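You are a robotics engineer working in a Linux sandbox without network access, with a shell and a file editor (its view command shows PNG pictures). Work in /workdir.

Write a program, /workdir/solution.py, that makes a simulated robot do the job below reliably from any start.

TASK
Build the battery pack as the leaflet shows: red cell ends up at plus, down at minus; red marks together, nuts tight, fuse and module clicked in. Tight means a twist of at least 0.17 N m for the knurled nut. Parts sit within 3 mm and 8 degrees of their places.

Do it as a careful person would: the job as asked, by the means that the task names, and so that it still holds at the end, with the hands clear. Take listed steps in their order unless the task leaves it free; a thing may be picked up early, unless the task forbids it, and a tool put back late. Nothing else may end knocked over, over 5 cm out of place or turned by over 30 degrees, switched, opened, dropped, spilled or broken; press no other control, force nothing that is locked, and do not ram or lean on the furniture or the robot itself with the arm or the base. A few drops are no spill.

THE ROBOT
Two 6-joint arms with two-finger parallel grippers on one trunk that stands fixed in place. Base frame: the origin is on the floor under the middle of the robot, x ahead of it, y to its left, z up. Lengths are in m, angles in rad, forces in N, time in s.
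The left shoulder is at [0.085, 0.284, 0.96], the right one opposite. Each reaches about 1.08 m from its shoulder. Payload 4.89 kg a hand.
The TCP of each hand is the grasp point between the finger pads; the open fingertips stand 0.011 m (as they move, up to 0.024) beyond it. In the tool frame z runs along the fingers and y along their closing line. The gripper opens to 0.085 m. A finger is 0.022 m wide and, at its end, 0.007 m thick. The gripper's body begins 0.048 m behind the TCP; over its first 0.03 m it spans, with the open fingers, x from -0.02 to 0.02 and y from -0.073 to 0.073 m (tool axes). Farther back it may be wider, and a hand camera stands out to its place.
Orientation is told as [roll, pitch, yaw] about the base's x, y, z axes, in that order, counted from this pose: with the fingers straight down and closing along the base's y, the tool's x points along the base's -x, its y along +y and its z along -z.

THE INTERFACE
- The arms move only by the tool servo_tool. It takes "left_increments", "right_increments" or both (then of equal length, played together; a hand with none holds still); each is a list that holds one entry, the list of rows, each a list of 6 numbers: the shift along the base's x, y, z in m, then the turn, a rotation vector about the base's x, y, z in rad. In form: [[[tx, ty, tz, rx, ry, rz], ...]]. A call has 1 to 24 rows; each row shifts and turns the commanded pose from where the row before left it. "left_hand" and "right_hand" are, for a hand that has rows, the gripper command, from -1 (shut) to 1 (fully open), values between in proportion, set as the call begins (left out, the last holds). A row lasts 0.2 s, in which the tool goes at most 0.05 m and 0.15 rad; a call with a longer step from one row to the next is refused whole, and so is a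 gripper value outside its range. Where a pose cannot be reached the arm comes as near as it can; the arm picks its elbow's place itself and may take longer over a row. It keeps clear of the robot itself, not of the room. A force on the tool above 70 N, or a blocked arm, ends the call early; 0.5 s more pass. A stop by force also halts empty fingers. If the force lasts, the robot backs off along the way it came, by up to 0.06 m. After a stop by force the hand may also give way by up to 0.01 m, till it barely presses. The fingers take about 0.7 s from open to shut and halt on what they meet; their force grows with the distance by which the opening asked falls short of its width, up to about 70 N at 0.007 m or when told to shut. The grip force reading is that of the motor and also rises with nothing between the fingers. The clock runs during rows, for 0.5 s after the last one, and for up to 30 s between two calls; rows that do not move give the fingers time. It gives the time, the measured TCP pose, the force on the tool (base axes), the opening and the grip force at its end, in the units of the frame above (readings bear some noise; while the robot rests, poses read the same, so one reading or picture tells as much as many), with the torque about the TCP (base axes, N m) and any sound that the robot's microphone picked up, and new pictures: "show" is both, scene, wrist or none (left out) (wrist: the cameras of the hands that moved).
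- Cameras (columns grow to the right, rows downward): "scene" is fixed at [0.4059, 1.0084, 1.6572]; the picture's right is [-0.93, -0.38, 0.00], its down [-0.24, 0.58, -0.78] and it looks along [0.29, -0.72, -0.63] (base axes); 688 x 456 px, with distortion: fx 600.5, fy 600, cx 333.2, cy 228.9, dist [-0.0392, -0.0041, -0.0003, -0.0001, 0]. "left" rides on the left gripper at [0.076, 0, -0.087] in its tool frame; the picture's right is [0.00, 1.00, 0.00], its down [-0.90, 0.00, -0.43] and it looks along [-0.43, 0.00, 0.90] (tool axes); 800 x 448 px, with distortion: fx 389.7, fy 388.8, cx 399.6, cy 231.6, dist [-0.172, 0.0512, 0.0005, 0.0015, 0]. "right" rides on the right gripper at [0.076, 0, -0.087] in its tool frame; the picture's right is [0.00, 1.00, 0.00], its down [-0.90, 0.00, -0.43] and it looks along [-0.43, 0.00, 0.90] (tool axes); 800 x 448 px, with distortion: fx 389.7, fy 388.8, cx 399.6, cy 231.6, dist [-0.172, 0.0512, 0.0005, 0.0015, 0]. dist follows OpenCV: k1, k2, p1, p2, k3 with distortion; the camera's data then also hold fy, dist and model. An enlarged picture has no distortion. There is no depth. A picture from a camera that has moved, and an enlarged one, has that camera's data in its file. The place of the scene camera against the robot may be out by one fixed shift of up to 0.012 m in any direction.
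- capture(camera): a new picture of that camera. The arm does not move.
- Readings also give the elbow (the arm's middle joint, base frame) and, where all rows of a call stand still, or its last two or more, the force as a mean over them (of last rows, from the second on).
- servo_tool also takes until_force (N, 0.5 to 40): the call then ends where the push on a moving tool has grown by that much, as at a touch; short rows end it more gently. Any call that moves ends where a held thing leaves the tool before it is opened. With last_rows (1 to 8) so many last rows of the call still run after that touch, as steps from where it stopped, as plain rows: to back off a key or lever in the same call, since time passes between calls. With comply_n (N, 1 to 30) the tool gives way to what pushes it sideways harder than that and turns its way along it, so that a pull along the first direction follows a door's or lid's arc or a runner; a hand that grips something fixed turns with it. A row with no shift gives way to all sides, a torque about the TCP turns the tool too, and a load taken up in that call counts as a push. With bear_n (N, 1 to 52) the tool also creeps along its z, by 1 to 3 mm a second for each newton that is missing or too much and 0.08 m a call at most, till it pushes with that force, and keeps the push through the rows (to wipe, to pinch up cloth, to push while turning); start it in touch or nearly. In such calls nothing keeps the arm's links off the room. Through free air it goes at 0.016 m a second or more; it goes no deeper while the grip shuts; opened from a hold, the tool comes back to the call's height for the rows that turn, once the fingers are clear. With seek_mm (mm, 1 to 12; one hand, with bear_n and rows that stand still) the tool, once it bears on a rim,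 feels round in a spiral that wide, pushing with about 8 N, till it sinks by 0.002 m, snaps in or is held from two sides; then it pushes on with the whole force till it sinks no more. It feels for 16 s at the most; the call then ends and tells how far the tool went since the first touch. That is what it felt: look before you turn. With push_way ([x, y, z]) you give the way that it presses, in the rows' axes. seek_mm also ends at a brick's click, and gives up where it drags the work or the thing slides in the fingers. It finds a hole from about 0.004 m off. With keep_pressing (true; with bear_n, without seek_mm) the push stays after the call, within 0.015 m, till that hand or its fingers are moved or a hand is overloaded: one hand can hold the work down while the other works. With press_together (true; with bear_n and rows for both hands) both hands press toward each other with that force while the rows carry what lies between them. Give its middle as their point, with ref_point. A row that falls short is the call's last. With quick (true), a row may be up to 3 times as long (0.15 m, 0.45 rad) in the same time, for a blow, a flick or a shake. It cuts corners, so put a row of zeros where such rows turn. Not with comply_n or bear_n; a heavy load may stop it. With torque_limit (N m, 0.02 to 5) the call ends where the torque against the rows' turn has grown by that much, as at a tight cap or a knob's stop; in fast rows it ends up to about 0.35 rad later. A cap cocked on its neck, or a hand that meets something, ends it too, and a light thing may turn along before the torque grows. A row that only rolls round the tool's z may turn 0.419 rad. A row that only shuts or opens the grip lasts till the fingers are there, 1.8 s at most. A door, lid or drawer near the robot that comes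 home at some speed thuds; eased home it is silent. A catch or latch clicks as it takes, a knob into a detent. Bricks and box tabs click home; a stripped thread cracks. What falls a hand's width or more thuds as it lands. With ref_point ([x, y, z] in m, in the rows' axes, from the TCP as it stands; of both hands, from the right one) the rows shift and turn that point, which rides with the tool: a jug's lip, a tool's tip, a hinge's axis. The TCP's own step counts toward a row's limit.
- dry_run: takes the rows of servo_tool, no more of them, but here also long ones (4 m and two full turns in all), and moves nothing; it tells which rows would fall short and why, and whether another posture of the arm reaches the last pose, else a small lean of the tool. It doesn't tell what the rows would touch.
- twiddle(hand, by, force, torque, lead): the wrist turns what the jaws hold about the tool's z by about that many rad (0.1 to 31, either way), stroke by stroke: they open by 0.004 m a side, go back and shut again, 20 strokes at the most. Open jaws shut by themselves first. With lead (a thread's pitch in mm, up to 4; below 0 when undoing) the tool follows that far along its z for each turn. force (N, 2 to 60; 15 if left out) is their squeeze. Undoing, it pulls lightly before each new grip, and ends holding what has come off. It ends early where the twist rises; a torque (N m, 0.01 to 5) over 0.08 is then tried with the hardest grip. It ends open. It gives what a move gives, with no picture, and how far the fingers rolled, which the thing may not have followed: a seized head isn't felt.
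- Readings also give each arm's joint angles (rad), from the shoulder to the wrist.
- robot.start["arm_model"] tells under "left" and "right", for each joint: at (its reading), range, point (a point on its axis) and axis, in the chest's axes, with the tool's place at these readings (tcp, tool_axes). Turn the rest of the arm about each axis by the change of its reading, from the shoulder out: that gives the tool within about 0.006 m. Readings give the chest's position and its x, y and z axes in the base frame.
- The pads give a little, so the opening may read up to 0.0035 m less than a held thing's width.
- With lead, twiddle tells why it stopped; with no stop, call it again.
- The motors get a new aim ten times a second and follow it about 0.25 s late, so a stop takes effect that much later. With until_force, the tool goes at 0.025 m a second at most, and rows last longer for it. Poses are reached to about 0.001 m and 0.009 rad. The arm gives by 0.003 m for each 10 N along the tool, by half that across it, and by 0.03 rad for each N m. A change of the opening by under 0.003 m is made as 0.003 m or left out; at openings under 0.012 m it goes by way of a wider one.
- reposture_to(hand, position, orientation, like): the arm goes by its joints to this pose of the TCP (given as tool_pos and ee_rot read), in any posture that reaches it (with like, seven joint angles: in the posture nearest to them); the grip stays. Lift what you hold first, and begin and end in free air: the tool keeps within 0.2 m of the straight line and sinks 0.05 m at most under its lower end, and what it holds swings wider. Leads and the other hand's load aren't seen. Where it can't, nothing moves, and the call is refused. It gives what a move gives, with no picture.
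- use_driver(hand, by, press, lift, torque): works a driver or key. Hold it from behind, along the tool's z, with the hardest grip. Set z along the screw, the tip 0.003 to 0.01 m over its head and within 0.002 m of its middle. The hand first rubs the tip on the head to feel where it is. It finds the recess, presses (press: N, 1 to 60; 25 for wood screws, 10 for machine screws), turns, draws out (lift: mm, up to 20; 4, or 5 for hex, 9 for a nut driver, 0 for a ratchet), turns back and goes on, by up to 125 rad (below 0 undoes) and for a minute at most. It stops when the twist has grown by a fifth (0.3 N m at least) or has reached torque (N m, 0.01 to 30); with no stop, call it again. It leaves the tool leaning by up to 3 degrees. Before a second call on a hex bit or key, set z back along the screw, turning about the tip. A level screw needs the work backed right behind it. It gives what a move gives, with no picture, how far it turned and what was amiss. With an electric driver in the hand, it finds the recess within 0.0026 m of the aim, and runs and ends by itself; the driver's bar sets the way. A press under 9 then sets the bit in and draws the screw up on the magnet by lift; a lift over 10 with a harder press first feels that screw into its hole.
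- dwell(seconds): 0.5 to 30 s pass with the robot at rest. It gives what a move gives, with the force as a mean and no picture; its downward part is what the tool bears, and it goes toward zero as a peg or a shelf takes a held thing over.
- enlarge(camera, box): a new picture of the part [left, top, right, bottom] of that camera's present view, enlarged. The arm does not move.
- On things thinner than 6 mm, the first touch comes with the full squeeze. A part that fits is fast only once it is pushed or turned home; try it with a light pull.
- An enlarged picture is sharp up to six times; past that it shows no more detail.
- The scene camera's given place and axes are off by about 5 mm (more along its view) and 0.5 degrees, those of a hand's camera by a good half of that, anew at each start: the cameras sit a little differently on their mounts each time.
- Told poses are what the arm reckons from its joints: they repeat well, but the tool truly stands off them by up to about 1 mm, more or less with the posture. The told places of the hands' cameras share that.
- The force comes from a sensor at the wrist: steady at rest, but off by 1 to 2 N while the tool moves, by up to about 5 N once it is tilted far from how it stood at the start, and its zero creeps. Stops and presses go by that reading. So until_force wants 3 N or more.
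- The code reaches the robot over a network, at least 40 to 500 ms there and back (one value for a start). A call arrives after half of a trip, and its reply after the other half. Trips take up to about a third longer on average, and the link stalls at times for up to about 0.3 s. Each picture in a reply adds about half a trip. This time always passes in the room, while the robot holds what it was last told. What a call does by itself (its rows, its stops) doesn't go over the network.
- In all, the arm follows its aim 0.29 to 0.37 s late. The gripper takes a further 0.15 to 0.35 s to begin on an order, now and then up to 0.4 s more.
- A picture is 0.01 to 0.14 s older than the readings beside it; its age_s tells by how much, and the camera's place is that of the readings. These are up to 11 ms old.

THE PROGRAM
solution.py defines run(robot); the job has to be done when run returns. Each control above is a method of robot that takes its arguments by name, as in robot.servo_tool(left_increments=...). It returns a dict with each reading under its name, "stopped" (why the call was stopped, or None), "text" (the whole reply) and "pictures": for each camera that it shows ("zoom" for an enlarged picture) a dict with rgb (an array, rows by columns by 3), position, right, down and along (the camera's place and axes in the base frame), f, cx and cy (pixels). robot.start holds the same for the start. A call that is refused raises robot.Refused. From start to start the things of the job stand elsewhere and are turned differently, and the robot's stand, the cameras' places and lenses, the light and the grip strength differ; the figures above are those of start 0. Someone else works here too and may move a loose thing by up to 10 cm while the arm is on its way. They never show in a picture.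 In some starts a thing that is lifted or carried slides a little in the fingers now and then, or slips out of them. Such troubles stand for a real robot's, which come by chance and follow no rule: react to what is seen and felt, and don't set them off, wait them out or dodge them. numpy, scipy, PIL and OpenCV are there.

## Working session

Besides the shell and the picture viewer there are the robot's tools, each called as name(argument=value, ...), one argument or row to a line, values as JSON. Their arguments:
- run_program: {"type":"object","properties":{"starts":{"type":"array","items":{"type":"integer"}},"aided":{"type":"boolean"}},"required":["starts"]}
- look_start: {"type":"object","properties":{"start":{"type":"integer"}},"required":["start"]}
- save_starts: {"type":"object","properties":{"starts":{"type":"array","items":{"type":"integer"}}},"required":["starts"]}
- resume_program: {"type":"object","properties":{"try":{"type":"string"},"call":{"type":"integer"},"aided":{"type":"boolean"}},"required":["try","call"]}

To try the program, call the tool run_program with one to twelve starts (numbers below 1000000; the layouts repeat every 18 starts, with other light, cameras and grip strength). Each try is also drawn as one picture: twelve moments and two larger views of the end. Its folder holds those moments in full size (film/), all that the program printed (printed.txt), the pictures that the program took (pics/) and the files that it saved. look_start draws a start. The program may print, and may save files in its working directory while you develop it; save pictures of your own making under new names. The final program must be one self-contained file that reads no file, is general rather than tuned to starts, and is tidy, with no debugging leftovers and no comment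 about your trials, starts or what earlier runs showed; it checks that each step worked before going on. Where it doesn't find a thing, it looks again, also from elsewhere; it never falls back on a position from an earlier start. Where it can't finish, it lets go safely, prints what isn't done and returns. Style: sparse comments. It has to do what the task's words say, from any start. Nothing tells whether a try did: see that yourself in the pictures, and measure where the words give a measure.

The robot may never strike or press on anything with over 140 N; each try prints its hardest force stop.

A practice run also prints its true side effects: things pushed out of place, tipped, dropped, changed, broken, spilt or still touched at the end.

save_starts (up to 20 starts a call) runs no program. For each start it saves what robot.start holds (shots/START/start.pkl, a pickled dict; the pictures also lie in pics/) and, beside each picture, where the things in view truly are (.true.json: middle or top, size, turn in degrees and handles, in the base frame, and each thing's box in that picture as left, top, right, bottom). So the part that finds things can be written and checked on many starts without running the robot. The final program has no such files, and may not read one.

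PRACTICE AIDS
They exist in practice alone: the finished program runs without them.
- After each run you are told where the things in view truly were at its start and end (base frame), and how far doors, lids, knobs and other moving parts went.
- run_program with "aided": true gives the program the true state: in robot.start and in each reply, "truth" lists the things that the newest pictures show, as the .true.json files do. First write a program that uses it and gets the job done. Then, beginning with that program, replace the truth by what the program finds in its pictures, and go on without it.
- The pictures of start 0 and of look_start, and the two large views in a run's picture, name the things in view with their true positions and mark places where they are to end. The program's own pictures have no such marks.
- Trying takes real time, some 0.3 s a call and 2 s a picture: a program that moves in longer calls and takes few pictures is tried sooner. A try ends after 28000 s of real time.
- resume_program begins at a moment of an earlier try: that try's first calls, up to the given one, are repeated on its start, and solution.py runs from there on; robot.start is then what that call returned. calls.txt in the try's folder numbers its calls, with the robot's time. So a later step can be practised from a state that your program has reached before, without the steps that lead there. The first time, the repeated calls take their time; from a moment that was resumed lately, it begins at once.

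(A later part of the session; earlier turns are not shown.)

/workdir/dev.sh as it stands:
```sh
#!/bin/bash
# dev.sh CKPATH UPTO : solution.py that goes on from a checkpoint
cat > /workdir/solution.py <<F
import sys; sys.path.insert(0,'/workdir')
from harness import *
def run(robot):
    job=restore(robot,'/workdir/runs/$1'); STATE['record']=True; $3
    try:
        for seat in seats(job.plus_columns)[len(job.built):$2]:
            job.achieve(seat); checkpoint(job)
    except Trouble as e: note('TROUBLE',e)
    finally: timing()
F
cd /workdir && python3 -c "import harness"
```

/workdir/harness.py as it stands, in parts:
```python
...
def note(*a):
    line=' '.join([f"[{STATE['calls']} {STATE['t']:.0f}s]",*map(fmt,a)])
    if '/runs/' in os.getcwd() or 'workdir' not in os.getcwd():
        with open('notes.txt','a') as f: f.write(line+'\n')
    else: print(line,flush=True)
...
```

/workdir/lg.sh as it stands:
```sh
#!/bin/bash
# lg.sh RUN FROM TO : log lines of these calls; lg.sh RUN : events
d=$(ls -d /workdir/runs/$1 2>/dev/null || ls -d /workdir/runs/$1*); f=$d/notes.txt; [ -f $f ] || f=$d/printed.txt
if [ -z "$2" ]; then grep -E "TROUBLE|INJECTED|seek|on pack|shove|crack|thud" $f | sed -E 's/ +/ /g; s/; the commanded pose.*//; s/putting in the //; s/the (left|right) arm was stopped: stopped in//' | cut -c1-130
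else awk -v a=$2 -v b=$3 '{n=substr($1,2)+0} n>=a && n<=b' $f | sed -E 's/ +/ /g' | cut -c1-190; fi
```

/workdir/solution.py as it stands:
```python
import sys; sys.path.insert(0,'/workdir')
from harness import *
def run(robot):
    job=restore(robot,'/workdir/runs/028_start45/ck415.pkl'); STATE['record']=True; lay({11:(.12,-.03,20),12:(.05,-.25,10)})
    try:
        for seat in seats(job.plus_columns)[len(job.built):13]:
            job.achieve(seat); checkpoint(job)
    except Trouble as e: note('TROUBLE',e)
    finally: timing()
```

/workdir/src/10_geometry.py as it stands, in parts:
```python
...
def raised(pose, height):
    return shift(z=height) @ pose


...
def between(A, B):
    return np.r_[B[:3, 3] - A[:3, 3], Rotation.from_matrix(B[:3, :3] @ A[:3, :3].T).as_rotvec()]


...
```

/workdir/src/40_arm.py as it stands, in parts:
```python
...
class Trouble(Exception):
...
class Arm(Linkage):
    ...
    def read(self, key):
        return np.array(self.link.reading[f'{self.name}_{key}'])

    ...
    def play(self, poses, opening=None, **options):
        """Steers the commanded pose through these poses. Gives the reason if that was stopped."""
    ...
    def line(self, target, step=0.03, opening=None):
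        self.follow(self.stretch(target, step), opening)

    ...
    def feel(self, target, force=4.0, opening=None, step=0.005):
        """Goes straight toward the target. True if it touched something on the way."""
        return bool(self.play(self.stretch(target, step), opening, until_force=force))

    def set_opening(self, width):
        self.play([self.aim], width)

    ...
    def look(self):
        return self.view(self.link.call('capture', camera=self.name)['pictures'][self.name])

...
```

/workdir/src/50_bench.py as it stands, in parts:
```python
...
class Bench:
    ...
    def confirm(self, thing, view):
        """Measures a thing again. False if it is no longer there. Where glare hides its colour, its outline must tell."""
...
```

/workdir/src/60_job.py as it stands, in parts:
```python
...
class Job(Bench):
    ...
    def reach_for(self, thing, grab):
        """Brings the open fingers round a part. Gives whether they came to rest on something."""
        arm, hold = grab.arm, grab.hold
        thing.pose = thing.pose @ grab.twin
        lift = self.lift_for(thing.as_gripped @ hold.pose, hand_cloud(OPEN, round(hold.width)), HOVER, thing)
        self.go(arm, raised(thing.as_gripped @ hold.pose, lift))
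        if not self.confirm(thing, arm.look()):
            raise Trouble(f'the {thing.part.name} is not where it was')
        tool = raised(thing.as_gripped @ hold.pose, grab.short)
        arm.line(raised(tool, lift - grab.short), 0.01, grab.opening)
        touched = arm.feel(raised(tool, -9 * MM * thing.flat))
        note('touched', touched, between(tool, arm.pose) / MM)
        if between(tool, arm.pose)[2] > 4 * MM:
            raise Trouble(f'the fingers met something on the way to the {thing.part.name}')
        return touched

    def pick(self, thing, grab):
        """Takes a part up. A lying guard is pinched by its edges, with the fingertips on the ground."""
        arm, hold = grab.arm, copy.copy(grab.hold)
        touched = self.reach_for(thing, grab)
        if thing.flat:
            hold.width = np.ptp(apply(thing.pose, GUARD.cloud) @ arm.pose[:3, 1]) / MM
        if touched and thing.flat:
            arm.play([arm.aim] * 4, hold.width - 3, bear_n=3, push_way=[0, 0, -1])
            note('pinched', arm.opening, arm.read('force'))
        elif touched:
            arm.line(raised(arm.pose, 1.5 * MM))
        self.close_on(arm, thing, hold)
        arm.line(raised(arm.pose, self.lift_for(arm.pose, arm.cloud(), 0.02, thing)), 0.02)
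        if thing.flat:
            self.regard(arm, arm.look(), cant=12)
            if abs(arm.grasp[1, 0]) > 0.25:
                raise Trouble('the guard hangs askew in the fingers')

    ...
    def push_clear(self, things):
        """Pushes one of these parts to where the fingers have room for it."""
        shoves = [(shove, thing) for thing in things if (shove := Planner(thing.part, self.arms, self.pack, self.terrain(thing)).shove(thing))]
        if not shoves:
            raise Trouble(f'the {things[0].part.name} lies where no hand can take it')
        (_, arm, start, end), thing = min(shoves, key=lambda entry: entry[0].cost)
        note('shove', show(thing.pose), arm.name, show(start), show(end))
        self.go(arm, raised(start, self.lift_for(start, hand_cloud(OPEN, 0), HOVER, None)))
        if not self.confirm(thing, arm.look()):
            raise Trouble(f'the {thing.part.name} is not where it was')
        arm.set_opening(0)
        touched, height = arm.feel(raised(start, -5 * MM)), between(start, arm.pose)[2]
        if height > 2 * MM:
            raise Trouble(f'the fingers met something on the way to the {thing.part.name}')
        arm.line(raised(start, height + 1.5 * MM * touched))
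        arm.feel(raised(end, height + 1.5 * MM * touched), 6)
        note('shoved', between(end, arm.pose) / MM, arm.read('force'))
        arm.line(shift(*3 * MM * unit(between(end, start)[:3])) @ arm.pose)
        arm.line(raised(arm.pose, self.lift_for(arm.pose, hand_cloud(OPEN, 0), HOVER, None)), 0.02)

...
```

resume_program(
  try="028_start45",
  call=415,
)

```text
start 45: the program ran to its end; ended at 1708 s after 345 calls; force stops 0; side effects: pack guard1 is still touched; picture: runs/034_start45/film.png
truly, at the start (base frame, m): battery cell middle [0.65, 0.29, 0.785], turned -115.0 degrees; battery cell middle [0.65, 0.235, 0.785], turned -90.0 degrees; battery cell middle [0.65, 0.18, 0.785], turned -65.0 degrees; battery cell middle [0.618, 0.028, 0.785], turned 158.0 degrees; battery cell middle [0.71, 0.29, 0.785], turned -90.0 degrees; battery cell middle [0.71, 0.235, 0.785], turned -65.0 degrees; battery cell middle [0.71, 0.18, 0.785], turned -115.0 degrees; battery cell middle [0.702, 0.085, 0.785], turned -45.0 degrees; nylon sleeve middle [0.807, 0.277, 0.763], turned 59.0 degrees; side guard middle [0.861, -0.195, 0.788], turned -90.0 degrees; nylon sleeve middle [0.697, 0.337, 0.763], turned -147.0 degrees; side guard middle [0.861, -0.325, 0.788], turned -90.0 degrees; cell spacer middle [0.785, -0.26, 0.768], turned -90.0 degrees; contact plate middle [0.668, -0.26, 0.768], turned -90.0 degrees; knurled nut middle [0.607, 0.237, 0.756], turned 159.0 degrees; knurled nut middle [0.779, 0.346, 0.756], turned -70.0 degrees
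truly, at the end (base frame, m): battery cell middle [0.758, -0.069, 0.789], turned -87.0 degrees; battery cell middle [0.758, 0.009, 0.789], turned 44.0 degrees; battery cell middle [0.758, -0.043, 0.789], turned -125.0 degrees; battery cell middle [0.802, -0.069, 0.789], turned 67.0 degrees; battery cell middle [0.803, -0.017, 0.789], turned 180.0 degrees; battery cell middle [0.758, -0.017, 0.789], turned 170.0 degrees; battery cell middle [0.803, 0.009, 0.789], turned -175.0 degrees; battery cell middle [0.802, -0.043, 0.789], turned -1.0 degrees; nylon sleeve middle [0.78, -0.098, 0.791], turned 58.0 degrees; side guard middle [0.82, -0.03, 0.789], turned -90.0 degrees; nylon sleeve middle [0.78, 0.038, 0.791], turned -147.0 degrees; side guard middle [0.787, -0.371, 0.752], turned 1.0 degrees; cell spacer middle [0.78, -0.03, 0.814], turned -90.0 degrees; contact plate middle [0.668, -0.26, 0.768], turned -90.0 degrees; knurled nut middle [0.607, 0.237, 0.756], turned 159.0 degrees; knurled nut middle [0.779, 0.346, 0.756], turned -70.0 degrees
While putting in the guard at x 40: a pose is out of the right arm's reach.
While putting in the guard at x -40: the fingers missed the guard.
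While putting in the guard at x -40: the fingers missed the guard.
While putting in the guard at x -40: the fingers missed the guard.
While putting in the guard at x -40: the fingers missed the guard.
While putting in the guard at x -40: the fingers missed the guard.
While putting in the guard at x -40: the fingers missed the guard.
While putting in the guard at x -40: the fingers missed the guard.
While putting in the guard at x -40: the fingers missed the guard.
While putting in the guard at x -40: the fingers missed the guard.
While putting in the guard at x -40: the fingers missed the guard.
```

```bash
cd /workdir && ./lg.sh 034_start45 0 9999 | grep -v -E "bear|pack 0|spot|seated 0.[012]" | sed -E 's/survey .*(\(guard[^)]*\)).*/survey \1/' | head -80
```

```text
[415 892s] plan guard at x 40 0.8613,-0.3247,0.7874/1/0 1.29 ((right 0 17 0.00) (right 0 9 13.60)) False
[417 898s] confirm guard 0.75 [ 1.1 0.4 0. -6.4 -8.9 1. ]
[419 904s] touched False [-0. -0. 0.1 5.7 -2.2 3.3]
[420 905s] closed 3.20 75.8 [-4.6 -1.4 1.1]
[421 907s] TROUBLE putting in the guard at x 40 a pose is out of the right arm's reach
[456 972s] survey (guard 0.7839,-0.3877,0.7502/90/90)
[456 972s] plan guard at x 40 0.8607,-0.1956,0.7877/1/-180 1.32 ((right 15 17 0.00) (right 15 9 12.60)) False
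[458 1003s] confirm guard 0.69 [ 2.4 -0.1 0. -2. -6.1 -7.9]
[460 1008s] touched False [ 0.3 -0.4 -0.2 1.2 -3.8 1.1]
[461 1010s] closed 3.20 76.5 [-5.4 -1.1 2.5]
[464 1014s] regard 0.66 [ 0. -1.1 0. -10.3 0. 6.2]
[466 1019s] face on 0.6751,-0.0288,0.9694/155/0 -4.64
[467 1024s] face 0.73 [ 0. 0.5 0.9 -9.5 -0. 0.1]
[472 1031s] regard 0.76 [ 0. 0. -0. -0.4 -0. -0.5]
[475 1036s] aligned [ 0.3 0.1 -0. 3.3 1.7 -2.7]
[476 1037s] sunk 12.60 [-0.2 0. 12. -3.3 -1.7 2.7] [-0.8 -0.3 1.6] [ 0.4 -1.4 0. ]
[479 1040s] seated 0.70 [-0. -0. -1.6 9.7 0.3 -2.2]
[482 1048s] press touch [0.3 0.1 0.2 2. 2. 0.2] [-1. 0.2 1.9]
[484 1052s] pressed [ 0.7 0.2 -0.2 3. -5. -1.8]
[485 1053s] CHECKPOINT 
[485 1053s] plan guard at x -40 0.7839,-0.3877,0.7511/90/90 5.54 ((right 0 84 0.00) (left 0 9 13.60)) False
[487 1057s] confirm guard 0.75 [-0.3 0.5 -0.1 5.9 6.4 15.1]
[489 1062s] touched True [ 0.1 0.6 -5.5 2. 2. -0.8]
[490 1064s] pinched 66.40 [-1.1 -0.1 -0.1]
[491 1065s] closed 62.00 0.1 [-1.2 -0.1 0.6]
[491 1065s] TROUBLE putting in the guard at x -40 the fingers missed the guard
[515 1096s] survey (guard 0.7844,-0.3815,0.7506/91/-90)
[515 1096s] plan guard at x -40 0.7844,-0.3815,0.7514/91/-90 5.54 ((right 0 84 0.00) (left 0 9 13.60)) False
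[517 1128s] confirm guard 0.79 [ 0.3 0.3 -0.1 -0.1 6.9 6.1]
[519 1133s] touched True [ 0.2 -0.3 -5.6 5. 0. 2.8]
[520 1135s] pinched 67.70 [-0.8 -0.8 0.8]
[521 1136s] closed 62.80 0.5 [-0.8 -0.3 0.6]
[521 1136s] TROUBLE putting in the guard at x -40 the fingers missed the guard
[545 1166s] survey (guard 0.7844,-0.3748,0.7508/90/90)
[545 1166s] plan guard at x -40 0.7844,-0.3748,0.7515/90/90 5.54 ((right 0 84 0.00) (left 0 9 13.60)) False
[547 1199s] confirm guard 0.74 [-0.9 -0.1 -0. 4.3 9.5 2.1]
[549 1204s] touched True [-0. 0.1 -5.5 4. 2. 2.6]
[550 1206s] pinched 66.80 [-0.2 -2.1 5.1]
[551 1207s] closed 61.60 0.0 [-1. -1.4 2.6]
[551 1207s] TROUBLE putting in the guard at x -40 the fingers missed the guard
[575 1238s] survey (guard 0.7844,-0.3717,0.7512/90/-91)
[575 1238s] plan guard at x -40 0.7844,-0.3717,0.7517/90/-91 5.54 ((right 0 84 0.00) (left 0 9 13.60)) False
[577 1270s] confirm guard 0.71 [-0.1 -0.1 -0. 6.2 0.5 3.4]
[579 1275s] touched True [ 0.3 -0.2 -5.9 -2. 0. 1.2]
[580 1277s] pinched 66.80 [-0.4 -0.3 0.2]
[581 1278s] closed 62.00 0.1 [-0.7 -0.2 0.8]
[581 1278s] TROUBLE putting in the guard at x -40 the fingers missed the guard
[605 1309s] survey (guard 0.7848,-0.3707,0.7510/90/-91)
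[605 1309s] plan guard at x -40 0.7848,-0.3707,0.7512/90/-91 5.58 ((right 0 84 0.00) (left 15 9 13.40)) False
[607 1341s] confirm guard 0.79 [ 0. 0.5 -0.2 3.9 16.3 14.3]
[609 1346s] touched True [ 0.1 0.4 -4.9 5. -0. 0.8]
[610 1348s] pinched 75.20 [-0.7 0.1 0.6]
[611 1349s] closed 62.80 0.1 [-0.7 0.1 0.7]
[611 1349s] TROUBLE putting in the guard at x -40 the fingers missed the guard
[635 1380s] survey (guard 0.7858,-0.3664,0.7505/90/92)
[635 1380s] plan guard at x -40 0.7858,-0.3664,0.7515/90/92 5.58 ((right 0 84 0.00) (left 15 9 13.40)) False
[637 1412s] confirm guard 0.78 [-0.4 0.4 -0.1 4.1 11.6 4.1]
[639 1417s] touched True [ 0.1 -0.1 -5.2 -1. -0. -2.7]
[640 1419s] pinched 65.20 [ 1.6 -0.4 3.6]
[641 1421s] closed 61.20 0.4 [-0.7 -0.1 1.4]
[641 1421s] TROUBLE putting in the guard at x -40 the fingers missed the guard
[665 1453s] survey (guard 0.7854,-0.3665,0.7505/90/-89)
[665 1453s] plan guard at x -40 0.7854,-0.3665,0.7512/90/-89 5.63 ((right 0 84 0.00) (left 15 9 13.40)) False
[667 1485s] confirm guard 0.78 [ 0.1 0. -0.1 4.9 8.5 12.9]
[669 1490s] touched True [ 0.5 -0.3 -5. -3. -0.1 0.3]
[670 1492s] pinched 66.80 [0. 1.3 4.8]
[671 1493s] closed 61.20 0.0 [-0.2 0.9 1.8]
[671 1493s] TROUBLE putting in the guard at x -40 the fingers missed the guard
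[695 1527s] survey (guard 0.7856,-0.3690,0.7508/90/-89)
[695 1527s] plan guard at x -40 0.7856,-0.3690,0.7516/90/-89 5.63 ((right 0 84 0.00) (left 15 9 13.40)) False
[697 1559s] confirm guard 0.73 [ 0.3 0.5 -0.1 0.5 15.7 7.9]
[699 1564s] touched True [ 0.6 0.3 -5. -0.1 2. -0.4]
[700 1566s] pinched 65.60 [1. 1.2 4.4]
[701 1568s] closed 61.20 0.0 [-0.1 0.7 2. ]
[701 1568s] TROUBLE putting in the guard at x -40 the fingers missed the guard
[725 1598s] survey (guard 0.7852,-0.3728,0.7509/90/90)
[725 1598s] plan guard at x -40 0.7852,-0.3728,0.7516/90/90 7.25 ((right 0 84 0.00) (left 30 9 13.40)) False
[727 1631s] confirm guard 0.72 [-0.1 0.7 0. 1.7 0.1 4.3]
[729 1636s] touched True [-0.2 -0.2 -6. 2. -4. -3.5]
[730 1638s] pinched 66.40 [-0.2 -1.7 4.3]
```

```bash
cd /workdir && python3 - <<'E'
def sub(p,a,b):
    s=open(p).read(); assert s.count(a)==1,(p,a,s.count(a)); open(p,'w').write(s.replace(a,b))
sub('src/60_job.py','''        """Brings the open fingers round a part. Gives whether they came to rest on something."""
''','''        """Brings the open fingers round a part; down to the ground for a lying guard."""
''')
sub('src/60_job.py','''        touched = arm.feel(raised(tool, -9 * MM * thing.flat))
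        note('touched', touched, between(tool, arm.pose) / MM)
        if between(tool, arm.pose)[2] > 4 * MM:
            raise Trouble(f'the fingers met something on the way to the {thing.part.name}')
        return touched
''','''        if arm.feel(raised(tool, -9 * MM * thing.flat)):
            note('touched', between(tool, arm.pose) / MM, arm.read('force'))
            if between(tool, arm.pose)[2] > 4 * MM:
                raise Trouble(f'the fingers met something on the way to the {thing.part.name}')
            arm.line(raised(arm.pose, 1.5 * MM))
            note('eased', between(tool, arm.pose) / MM, arm.read('force'))
''')
sub('src/60_job.py','''        """Takes a part up. A lying guard is pinched by its edges, with the fingertips on the ground."""
        arm, hold = grab.arm, copy.copy(grab.hold)
        touched = self.reach_for(thing, grab)
''','''        arm, hold = grab.arm, copy.copy(grab.hold)
        self.reach_for(thing, grab)
''')
sub('src/60_job.py','''        if touched and thing.flat:
            arm.play([arm.aim] * 4, hold.width - 3, bear_n=3, push_way=[0, 0, -1])
            note('pinched', arm.opening, arm.read('force'))
        elif touched:
            arm.line(raised(arm.pose, 1.5 * MM))
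''','')
E
./dev.sh 034_start45/ck485.pkl 13 "import harness; harness.ATTEMPTS=2"
```

```text
(no output)
```

resume_program(
  try="034_start45",
  call=485,
)

```text
start 45: the program ran to its end; ended at 1134 s after 40 calls; force stops 0; side effects: none; picture: runs/035_start45/film.png
truly, at the start (base frame, m): battery cell middle [0.65, 0.29, 0.785], turned -115.0 degrees; battery cell middle [0.65, 0.235, 0.785], turned -90.0 degrees; battery cell middle [0.65, 0.18, 0.785], turned -65.0 degrees; battery cell middle [0.618, 0.028, 0.785], turned 158.0 degrees; battery cell middle [0.71, 0.29, 0.785], turned -90.0 degrees; battery cell middle [0.71, 0.235, 0.785], turned -65.0 degrees; battery cell middle [0.71, 0.18, 0.785], turned -115.0 degrees; battery cell middle [0.702, 0.085, 0.785], turned -45.0 degrees; nylon sleeve middle [0.807, 0.277, 0.763], turned 59.0 degrees; side guard middle [0.861, -0.195, 0.788], turned -90.0 degrees; nylon sleeve middle [0.697, 0.337, 0.763], turned -147.0 degrees; side guard middle [0.861, -0.325, 0.788], turned -90.0 degrees; cell spacer middle [0.785, -0.26, 0.768], turned -90.0 degrees; contact plate middle [0.668, -0.26, 0.768], turned -90.0 degrees; knurled nut middle [0.607, 0.237, 0.756], turned 159.0 degrees; knurled nut middle [0.779, 0.346, 0.756], turned -70.0 degrees
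truly, at the end (base frame, m): battery cell middle [0.758, -0.069, 0.789], turned -87.0 degrees; battery cell middle [0.758, 0.009, 0.789], turned 44.0 degrees; battery cell middle [0.758, -0.043, 0.789], turned -124.0 degrees; battery cell middle [0.802, -0.069, 0.789], turned 67.0 degrees; battery cell middle [0.803, -0.017, 0.789], turned 180.0 degrees; battery cell middle [0.758, -0.017, 0.789], turned 170.0 degrees; battery cell middle [0.803, 0.009, 0.789], turned -175.0 degrees; battery cell middle [0.803, -0.043, 0.789], turned -1.0 degrees; nylon sleeve middle [0.78, -0.098, 0.791], turned 58.0 degrees; side guard middle [0.82, -0.03, 0.789], turned -90.0 degrees; nylon sleeve middle [0.78, 0.038, 0.791], turned -147.0 degrees; side guard middle [0.741, -0.03, 0.789], turned 90.0 degrees; cell spacer middle [0.78, -0.03, 0.814], turned -90.0 degrees; contact plate middle [0.668, -0.26, 0.768], turned -90.0 degrees; knurled nut middle [0.607, 0.237, 0.756], turned 159.0 degrees; knurled nut middle [0.779, 0.346, 0.756], turned -70.0 degrees
```

```bash
cd /workdir && ./lg.sh 035_start45 0 9999 | grep -v -E "bear|pack 0|spot|seated 0.[012]" | sed -E 's/survey .*(\(guard[^)]*\)).*/survey \1/' | head -40
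```

```text
[485 1053s] plan guard at x -40 0.7839,-0.3877,0.7511/90/90 5.54 ((right 0 84 0.00) (left 0 9 13.60)) False
[487 1057s] confirm guard 0.76 [-0.5 1. -0.1 -1.7 7.5 5.6]
[489 1062s] touched [-0.3 0. -5.4 3. 0. 3.7] [-0.5 -0.1 1.2]
[490 1063s] eased [-0.2 0.4 -4.4 2. 0. 3.7] [-0.9 0.2 0.7]
[491 1065s] closed 69.60 49.6 [-2. 2.9 7.5]
[493 1067s] regard 0.75 [-1.1 0.5 -0.1 1.2 2. -1.2]
[497 1078s] handover 0.89 [ 2. 0. 0.5 -0.7 -1. 24. ]
[500 1086s] closed 2.70 76.3 [-0.4 -0.8 4.1]
[506 1100s] regard 0.67 [ 0. 1. 0. -0.1 -0. -2.5]
[508 1104s] face on 0.5942,-0.0751,1.0075/155/15 -4.11
[509 1108s] face 0.77 [ 0. -0.1 0.8 -4.1 -0. -0.1]
[512 1113s] regard 0.69 [ 0. 0.1 0. -0.1 -0. -0. ]
[515 1117s] aligned [ 0.3 -0.1 -0.5 5.4 0.2 2.6]
[516 1119s] sunk 13.60 [-0.2 -0. 13.3 -3.4 -0.2 -2.6] [-0.1 0.3 1.2] [-0.2 -0.2 0. ]
[519 1122s] seated 0.64 [-0. -0. -1.1 3.1 -4.9 0.3]
[522 1130s] press touch [ 0.3 -0.3 -0.7 0. 0. -2.2] [-0.8 -0.1 1.7]
[524 1133s] pressed [ 0.5 -0.2 -1.1 -3. -5. -2.2]
[525 1134s] CHECKPOINT 
[525 1134s] REAL {'servo_tool': [33, 81, 81], 'capture': [6, 4, 0], 'enlarge': [1, 1, 0]} cpu 8
```

```bash
cd /workdir && ./dev.sh 032_start45/ck522.pkl 13 "import harness; harness.ATTEMPTS=4; job.surveyed=False; STATE['calls']=605"
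```

```text
(no output)
```

resume_program(
  try="032_start45",
  call=605,
)

```text
start 45: the program ran to its end; ended at 1501 s after 95 calls; force stops 0; side effects: none; picture: runs/036_start45/film.png
truly, at the start (base frame, m): battery cell middle [0.65, 0.29, 0.785], turned -115.0 degrees; battery cell middle [0.65, 0.235, 0.785], turned -90.0 degrees; battery cell middle [0.65, 0.18, 0.785], turned -65.0 degrees; battery cell middle [0.618, 0.028, 0.785], turned 158.0 degrees; battery cell middle [0.71, 0.29, 0.785], turned -90.0 degrees; battery cell middle [0.71, 0.235, 0.785], turned -65.0 degrees; battery cell middle [0.71, 0.18, 0.785], turned -115.0 degrees; battery cell middle [0.702, 0.085, 0.785], turned -45.0 degrees; nylon sleeve middle [0.807, 0.277, 0.763], turned 59.0 degrees; side guard middle [0.861, -0.195, 0.788], turned -90.0 degrees; nylon sleeve middle [0.697, 0.337, 0.763], turned -147.0 degrees; side guard middle [0.861, -0.325, 0.788], turned -90.0 degrees; cell spacer middle [0.785, -0.26, 0.768], turned -90.0 degrees; contact plate middle [0.668, -0.26, 0.768], turned -90.0 degrees; knurled nut middle [0.607, 0.237, 0.756], turned 159.0 degrees; knurled nut middle [0.779, 0.346, 0.756], turned -70.0 degrees
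truly, at the end (base frame, m): battery cell middle [0.758, -0.069, 0.789], turned -87.0 degrees; battery cell middle [0.758, 0.009, 0.789], turned 44.0 degrees; battery cell middle [0.758, -0.043, 0.789], turned -124.0 degrees; battery cell middle [0.802, -0.069, 0.789], turned 67.0 degrees; battery cell middle [0.802, -0.017, 0.789], turned 180.0 degrees; battery cell middle [0.758, -0.017, 0.789], turned 170.0 degrees; battery cell middle [0.802, 0.009, 0.789], turned -175.0 degrees; battery cell middle [0.802, -0.043, 0.789], turned -1.0 degrees; nylon sleeve middle [0.78, -0.098, 0.791], turned 58.0 degrees; side guard middle [0.82, -0.03, 0.789], turned -90.0 degrees; side guard middle [0.719, 0.069, 0.768], turned -133.0 degrees; cell spacer middle [0.78, -0.03, 0.814], turned -90.0 degrees; contact plate middle [0.667, -0.26, 0.768], turned -90.0 degrees; knurled nut middle [0.607, 0.237, 0.756], turned 159.0 degrees; knurled nut middle [0.779, 0.346, 0.756], turned -70.0 degrees; blade fuse middle [0.683, -0.131, 0.755], turned -61.0 degrees
While putting in the guard at x -40: the guard is not where it was.
While putting in the guard at x -40: the guard is not where it was.
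While putting in the guard at x -40: the guard is not where it was.
While putting in the guard at x -40: the guard is not where it was.
```

```bash
cd /workdir && ./lg.sh 036_start45 0 9999 | grep -v -E "bear|pack 0|spot|seated 0.[012]" | sed -E 's/survey .*(\(guard[^)]*\)).*/survey \1/' | head -60
```

```text
[626 1297s] survey (guard 0.7191,0.0688,0.7667/60/-42)
[626 1297s] shove 0.7191,0.0688,0.7684/60/-42 left 0.5813,-0.0687,0.7774/140/-135 0.6308,-0.0192,0.7774/140/-135
[628 1325s] confirm guard 0.00 [0. 0. 0. 0. 0. 0.]
[628 1325s] TROUBLE putting in the guard at x -40 the guard is not where it was
[650 1354s] survey (guard 0.7201,0.0685,0.7668/59/-43)
[650 1354s] shove 0.7201,0.0685,0.7689/59/-43 left 0.5823,-0.0690,0.7774/140/-135 0.6318,-0.0195,0.7774/140/-135
[652 1383s] confirm guard 0.00 [0. 0. 0. 0. 0. 0.]
[652 1383s] TROUBLE putting in the guard at x -40 the guard is not where it was
[674 1412s] survey (guard 0.7199,0.0681,0.7668/58/-43)
[674 1412s] shove 0.7199,0.0681,0.7697/58/-43 left 0.5824,-0.0691,0.7774/140/-135 0.6319,-0.0196,0.7774/140/-135
[676 1441s] confirm guard 0.00 [0. 0. 0. 0. 0. 0.]
[676 1441s] TROUBLE putting in the guard at x -40 the guard is not where it was
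[698 1473s] survey (guard 0.7195,0.0684,0.7677/59/-42)
[698 1473s] shove 0.7195,0.0684,0.7690/59/-42 left 0.5817,-0.0691,0.7774/140/-135 0.6312,-0.0196,0.7774/140/-135
[700 1501s] confirm guard 0.00 [0. 0. 0. 0. 0. 0.]
[700 1501s] TROUBLE putting in the guard at x -40 the guard is not where it was
[700 1501s] TROUBLE Gave up putting in the guard at x -40.
[700 1501s] REAL {'servo_tool': [51, 103, 405], 'capture': [44, 28, 0]} cpu 102
```

```bash
cd /workdir && python3 - <<'E'
def sub(p,a,b):
    s=open(p).read(); assert s.count(a)==1,(p,a,s.count(a)); open(p,'w').write(s.replace(a,b))
sub('src/60_job.py','''HOVER, None)))
        if not self.confirm(thing, arm.look()):
            raise Trouble(f'the {thing.part.name} is not where it was')
        arm.set_opening(0)''','''HOVER, None)))
        arm.set_opening(0)''')
E
```

```text
(no output)
```

resume_program(
  try="032_start45",
  call=605,
)

```text
start 45: the program ran to its end; ended at 3617 s after 1015 calls; force stops 0; side effects: none; picture: runs/037_start45/film.png
truly, at the start (base frame, m): battery cell middle [0.65, 0.29, 0.785], turned -115.0 degrees; battery cell middle [0.65, 0.235, 0.785], turned -90.0 degrees; battery cell middle [0.65, 0.18, 0.785], turned -65.0 degrees; battery cell middle [0.618, 0.028, 0.785], turned 158.0 degrees; battery cell middle [0.71, 0.29, 0.785], turned -90.0 degrees; battery cell middle [0.71, 0.235, 0.785], turned -65.0 degrees; battery cell middle [0.71, 0.18, 0.785], turned -115.0 degrees; battery cell middle [0.702, 0.085, 0.785], turned -45.0 degrees; nylon sleeve middle [0.807, 0.277, 0.763], turned 59.0 degrees; side guard middle [0.861, -0.195, 0.788], turned -90.0 degrees; nylon sleeve middle [0.697, 0.337, 0.763], turned -147.0 degrees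; side guard middle [0.861, -0.325, 0.788], turned -90.0 degrees; cell spacer middle [0.785, -0.26, 0.768], turned -90.0 degrees; contact plate middle [0.668, -0.26, 0.768], turned -90.0 degrees; knurled nut middle [0.607, 0.237, 0.756], turned 159.0 degrees; knurled nut middle [0.779, 0.346, 0.756], turned -70.0 degrees
truly, at the end (base frame, m): battery cell middle [0.758, -0.069, 0.789], turned -87.0 degrees; battery cell middle [0.758, 0.009, 0.789], turned 44.0 degrees; battery cell middle [0.758, -0.043, 0.789], turned -124.0 degrees; battery cell middle [0.802, -0.069, 0.789], turned 67.0 degrees; battery cell middle [0.802, -0.017, 0.789], turned 180.0 degrees; battery cell middle [0.758, -0.017, 0.789], turned 170.0 degrees; battery cell middle [0.802, 0.009, 0.789], turned -175.0 degrees; battery cell middle [0.802, -0.043, 0.789], turned -1.0 degrees; nylon sleeve middle [0.78, -0.098, 0.791], turned 58.0 degrees; side guard middle [0.82, -0.03, 0.789], turned -90.0 degrees; nylon sleeve middle [0.78, 0.038, 0.791], turned -148.0 degrees; side guard middle [0.719, 0.069, 0.768], turned -133.0 degrees; cell spacer middle [0.781, -0.03, 0.814], turned -90.0 degrees; contact plate middle [0.667, -0.26, 0.768], turned -90.0 degrees; knurled nut middle [0.607, 0.237, 0.756], turned 159.0 degrees; knurled nut middle [0.779, 0.346, 0.756], turned -70.0 degrees
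While putting in the guard at x -40: the guard cannot be turned the right way.
While putting in the guard at x -40: the guard cannot be turned the right way.
While putting in the guard at x -40: the guard cannot be turned the right way.
While putting in the guard at x -40: the guard cannot be turned the right way.
```

```bash
cd /workdir && ./lg.sh 037_start45 0 9999 | grep -v -E "bear|pack 0|spot|seated 0.[012]|eased" | sed -E 's/survey .*(\(guard[^)]*\)).*/survey \1/' | head -60
```

```text
[626 1296s] survey (guard 0.7194,0.0688,0.7676/60/-43)
[626 1296s] shove 0.7194,0.0688,0.7685/60/-43 left 0.5818,-0.0686,0.7774/140/-135 0.6313,-0.0191,0.7774/140/-135
[631 1334s] shoved [-26.9 -25.8 -4. -3.5 -0.8 -1.2] [-1.3 -2.2 2.9]
[655 1365s] survey (guard 0.7200,0.0685,0.7671/58/-43)
[655 1365s] shove 0.7200,0.0685,0.7691/58/-43 left 0.5822,-0.0689,0.7774/140/-135 0.6317,-0.0194,0.7774/140/-135
[660 1404s] shoved [-28. -26.5 -5.9 -2.7 2.7 -2.8] [-1.6 -3.1 2.4]
[684 1437s] survey (guard 0.7200,0.0683,0.7667/58/-43)
[684 1437s] shove 0.7200,0.0683,0.7694/58/-43 left 0.5824,-0.0689,0.7774/140/-135 0.6319,-0.0194,0.7774/140/-135
[689 1471s] shoved [-27.5 -26.9 -4. -3.4 3.4 1.2] [-1.2 -1.7 3.4]
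[713 1503s] survey (guard 0.7195,0.0682,0.7669/59/-42)
[713 1503s] shove 0.7195,0.0682,0.7689/59/-42 left 0.5816,-0.0693,0.7774/140/-135 0.6311,-0.0198,0.7774/140/-135
[718 1540s] shoved [-27.1 -25.4 -4.6 -0.8 6.1 2. ] [-0.3 -2.9 4. ]
[742 1574s] survey (guard 0.7201,0.0684,0.7666/58/-43)
[742 1574s] shove 0.7201,0.0684,0.7691/58/-43 left 0.5824,-0.0690,0.7774/140/-135 0.6319,-0.0195,0.7774/140/-135
[747 1611s] shoved [-27.9 -27.7 -4.9 -2.4 4.5 0.9] [-1.3 -1.3 2.1]
[771 1645s] survey (guard 0.7200,0.0684,0.7671/58/-43)
[771 1645s] shove 0.7200,0.0684,0.7695/58/-43 left 0.5824,-0.0688,0.7774/140/-135 0.6319,-0.0193,0.7774/140/-135
[776 1679s] shoved [-27.8 -27.3 -4.8 -1.3 1.3 -4.8] [-1.2 -1.4 1.9]
[800 1712s] survey (guard 0.7195,0.0682,0.7669/60/-42)
[800 1712s] shove 0.7195,0.0682,0.7688/60/-42 left 0.5816,-0.0694,0.7774/140/-135 0.6311,-0.0199,0.7774/140/-135
[805 1744s] shoved [-27.1 -26. -4.8 1.7 1.5 0.3] [-1.8 -2.2 2.7]
[829 1777s] survey (guard 0.7200,0.0684,0.7669/58/-43)
[829 1777s] shove 0.7200,0.0684,0.7692/58/-43 left 0.5823,-0.0690,0.7774/140/-135 0.6318,-0.0195,0.7774/140/-135
[834 1812s] shoved [-27.7 -26.3 -4.4 -0. 5.4 -0. ] [-4. -0.5 3.5]
[858 1844s] survey (guard 0.7201,0.0684,0.7672/58/-43)
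[858 1844s] TROUBLE putting in the guard at x -40 the guard cannot be turned the right way
[880 1888s] survey (guard 0.7197,0.0683,0.7672/59/-42)
[880 1888s] shove 0.7197,0.0683,0.7689/59/-42 left 0.5818,-0.0693,0.7774/140/-135 0.6313,-0.0198,0.7774/140/-135
[885 1923s] shoved [-27.1 -26. -4.2 -1.3 1.3 -0.8] [-1.3 -1.5 2.6]
[909 1955s] survey (guard 0.7201,0.0685,0.7669/58/-43)
[909 1955s] shove 0.7201,0.0685,0.7691/58/-43 left 0.5823,-0.0689,0.7774/140/-135 0.6318,-0.0194,0.7774/140/-135
[914 1992s] shoved [-28. -27.7 -5.2 0.1 -0.1 -5.8] [-1.5 -2. 2.7]
[938 2024s] survey (guard 0.7198,0.0683,0.7670/58/-43)
[938 2024s] shove 0.7198,0.0683,0.7696/58/-43 left 0.5824,-0.0688,0.7774/140/-135 0.6319,-0.0193,0.7774/140/-135
[943 2059s] shoved [-27.7 -26.3 -4.5 -1.3 1.3 -1.8] [-1.6 -1.7 3.8]
[967 2094s] survey (guard 0.7191,0.0682,0.7669/59/-42)
[967 2094s] shove 0.7191,0.0682,0.7686/59/-42 left 0.5811,-0.0694,0.7774/140/-135 0.6306,-0.0199,0.7774/140/-135
[972 2129s] shoved [-26.6 -26.3 -5.9 1. 6.5 0.7] [-1.1 -1.4 2.3]
[996 2160s] survey (guard 0.7201,0.0685,0.7671/58/-43)
[996 2160s] shove 0.7201,0.0685,0.7690/58/-43 left 0.5824,-0.0689,0.7774/140/-135 0.6319,-0.0194,0.7774/140/-135
[1001 2195s] shoved [-27.7 -26.8 -4.4 -5.4 0. -3.6] [-0.6 -2.4 2.5]
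[1025 2227s] survey (guard 0.7198,0.0682,0.7671/58/-43)
[1025 2227s] shove 0.7198,0.0682,0.7696/58/-43 left 0.5824,-0.0690,0.7774/140/-135 0.6319,-0.0195,0.7774/140/-135
[1030 2262s] shoved [-27.9 -27.2 -4.7 0.7 4.7 -2. ] [-3.4 -0.2 3.8]
[1054 2294s] survey (guard 0.7194,0.0684,0.7672/59/-43)
[1054 2294s] shove 0.7194,0.0684,0.7689/59/-43 left 0.5817,-0.0691,0.7774/140/-135 0.6312,-0.0196,0.7774/140/-135
[1059 2331s] shoved [-27.3 -26.9 -5.9 -1.4 6.9 -3. ] [-1.5 -2. 2.3]
[1083 2362s] survey (guard 0.7200,0.0684,0.7674/58/-43)
[1083 2362s] shove 0.7200,0.0684,0.7690/58/-43 left 0.5823,-0.0690,0.7774/140/-135 0.6318,-0.0195,0.7774/140/-135
[1088 2398s] shoved [-28.1 -26.9 -5.4 2.8 2.6 2. ] [-3.1 -0.3 4.2]
[1112 2430s] survey (guard 0.7197,0.0681,0.7670/58/-43)
[1112 2430s] TROUBLE putting in the guard at x -40 the guard cannot be turned the right way
[1134 2478s] survey (guard 0.7197,0.0685,0.7673/59/-42)
[1134 2478s] shove 0.7197,0.0685,0.7687/59/-42 left 0.5818,-0.0691,0.7774/140/-135 0.6313,-0.0196,0.7774/140/-135
[1139 2514s] shoved [-27.4 -27.2 -5.2 -0.2 2.4 -7.1] [-1.8 -1.2 3.2]
[1163 2546s] survey (guard 0.7199,0.0684,0.7671/59/-43)
[1163 2546s] shove 0.7199,0.0684,0.7689/59/-43 left 0.5823,-0.0689,0.7774/140/-135 0.6318,-0.0194,0.7774/140/-135
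[1168 2583s] shoved [-27.5 -27.3 -4.5 -2.4 0.2 -3.5] [-0.6 -1.5 2.9]
[1192 2615s] survey (guard 0.7201,0.0686,0.7673/58/-44)
[1192 2615s] shove 0.7201,0.0686,0.7699/58/-44 left 0.5810,-0.0702,0.7774/140/-135 0.6305,-0.0207,0.7774/140/-135
```

```bash
cd /workdir && ls && wc -l src/*.py
```

```text
__pycache__
bp.py
build.py
corr1.pkl
data
dev.py
dev.sh
final.py
fits
full.sh
harness.py
kin.py
lab.py
lg.sh
m1.py
m2.py
m3.py
mkdata.py
mont.py
pics
rect.py
runs
sf.py
shots
solution.py
src
src_bak_024
src_bak_030
start0
t1.py
t10.py
t11.py
t12.py
t13.py
t14.py
t15.py
t16.py
t17.py
t18.py
t19.py
t2.py
t20.py
t21.py
t22.py
t23.py
t24.py
t25.py
t26.py
t27.py
t28.py
t29.py
t3.py
t30.py
t31.py
t32.py
t33.py
t34.py
t35.py
t36.py
t37.py
t38.py
t39.py
t4.py
t40.py
t41.py
t42.py
t43.py
t44.py
t45.py
t46.py
t47.py
t48.py
t49.py
t5.py
t50.py
t51.py
t52.py
t53.py
t6.py
t7.py
t8.py
t9.py
tsurvey.py
   134 src/10_geometry.py
   173 src/20_parts.py
    90 src/25_holds.py
   176 src/30_vision.py
   368 src/35_find.py
   111 src/38_reach.py
   188 src/40_arm.py
   195 src/45_plan.py
   234 src/50_bench.py
   506 src/60_job.py
  2175 total
```

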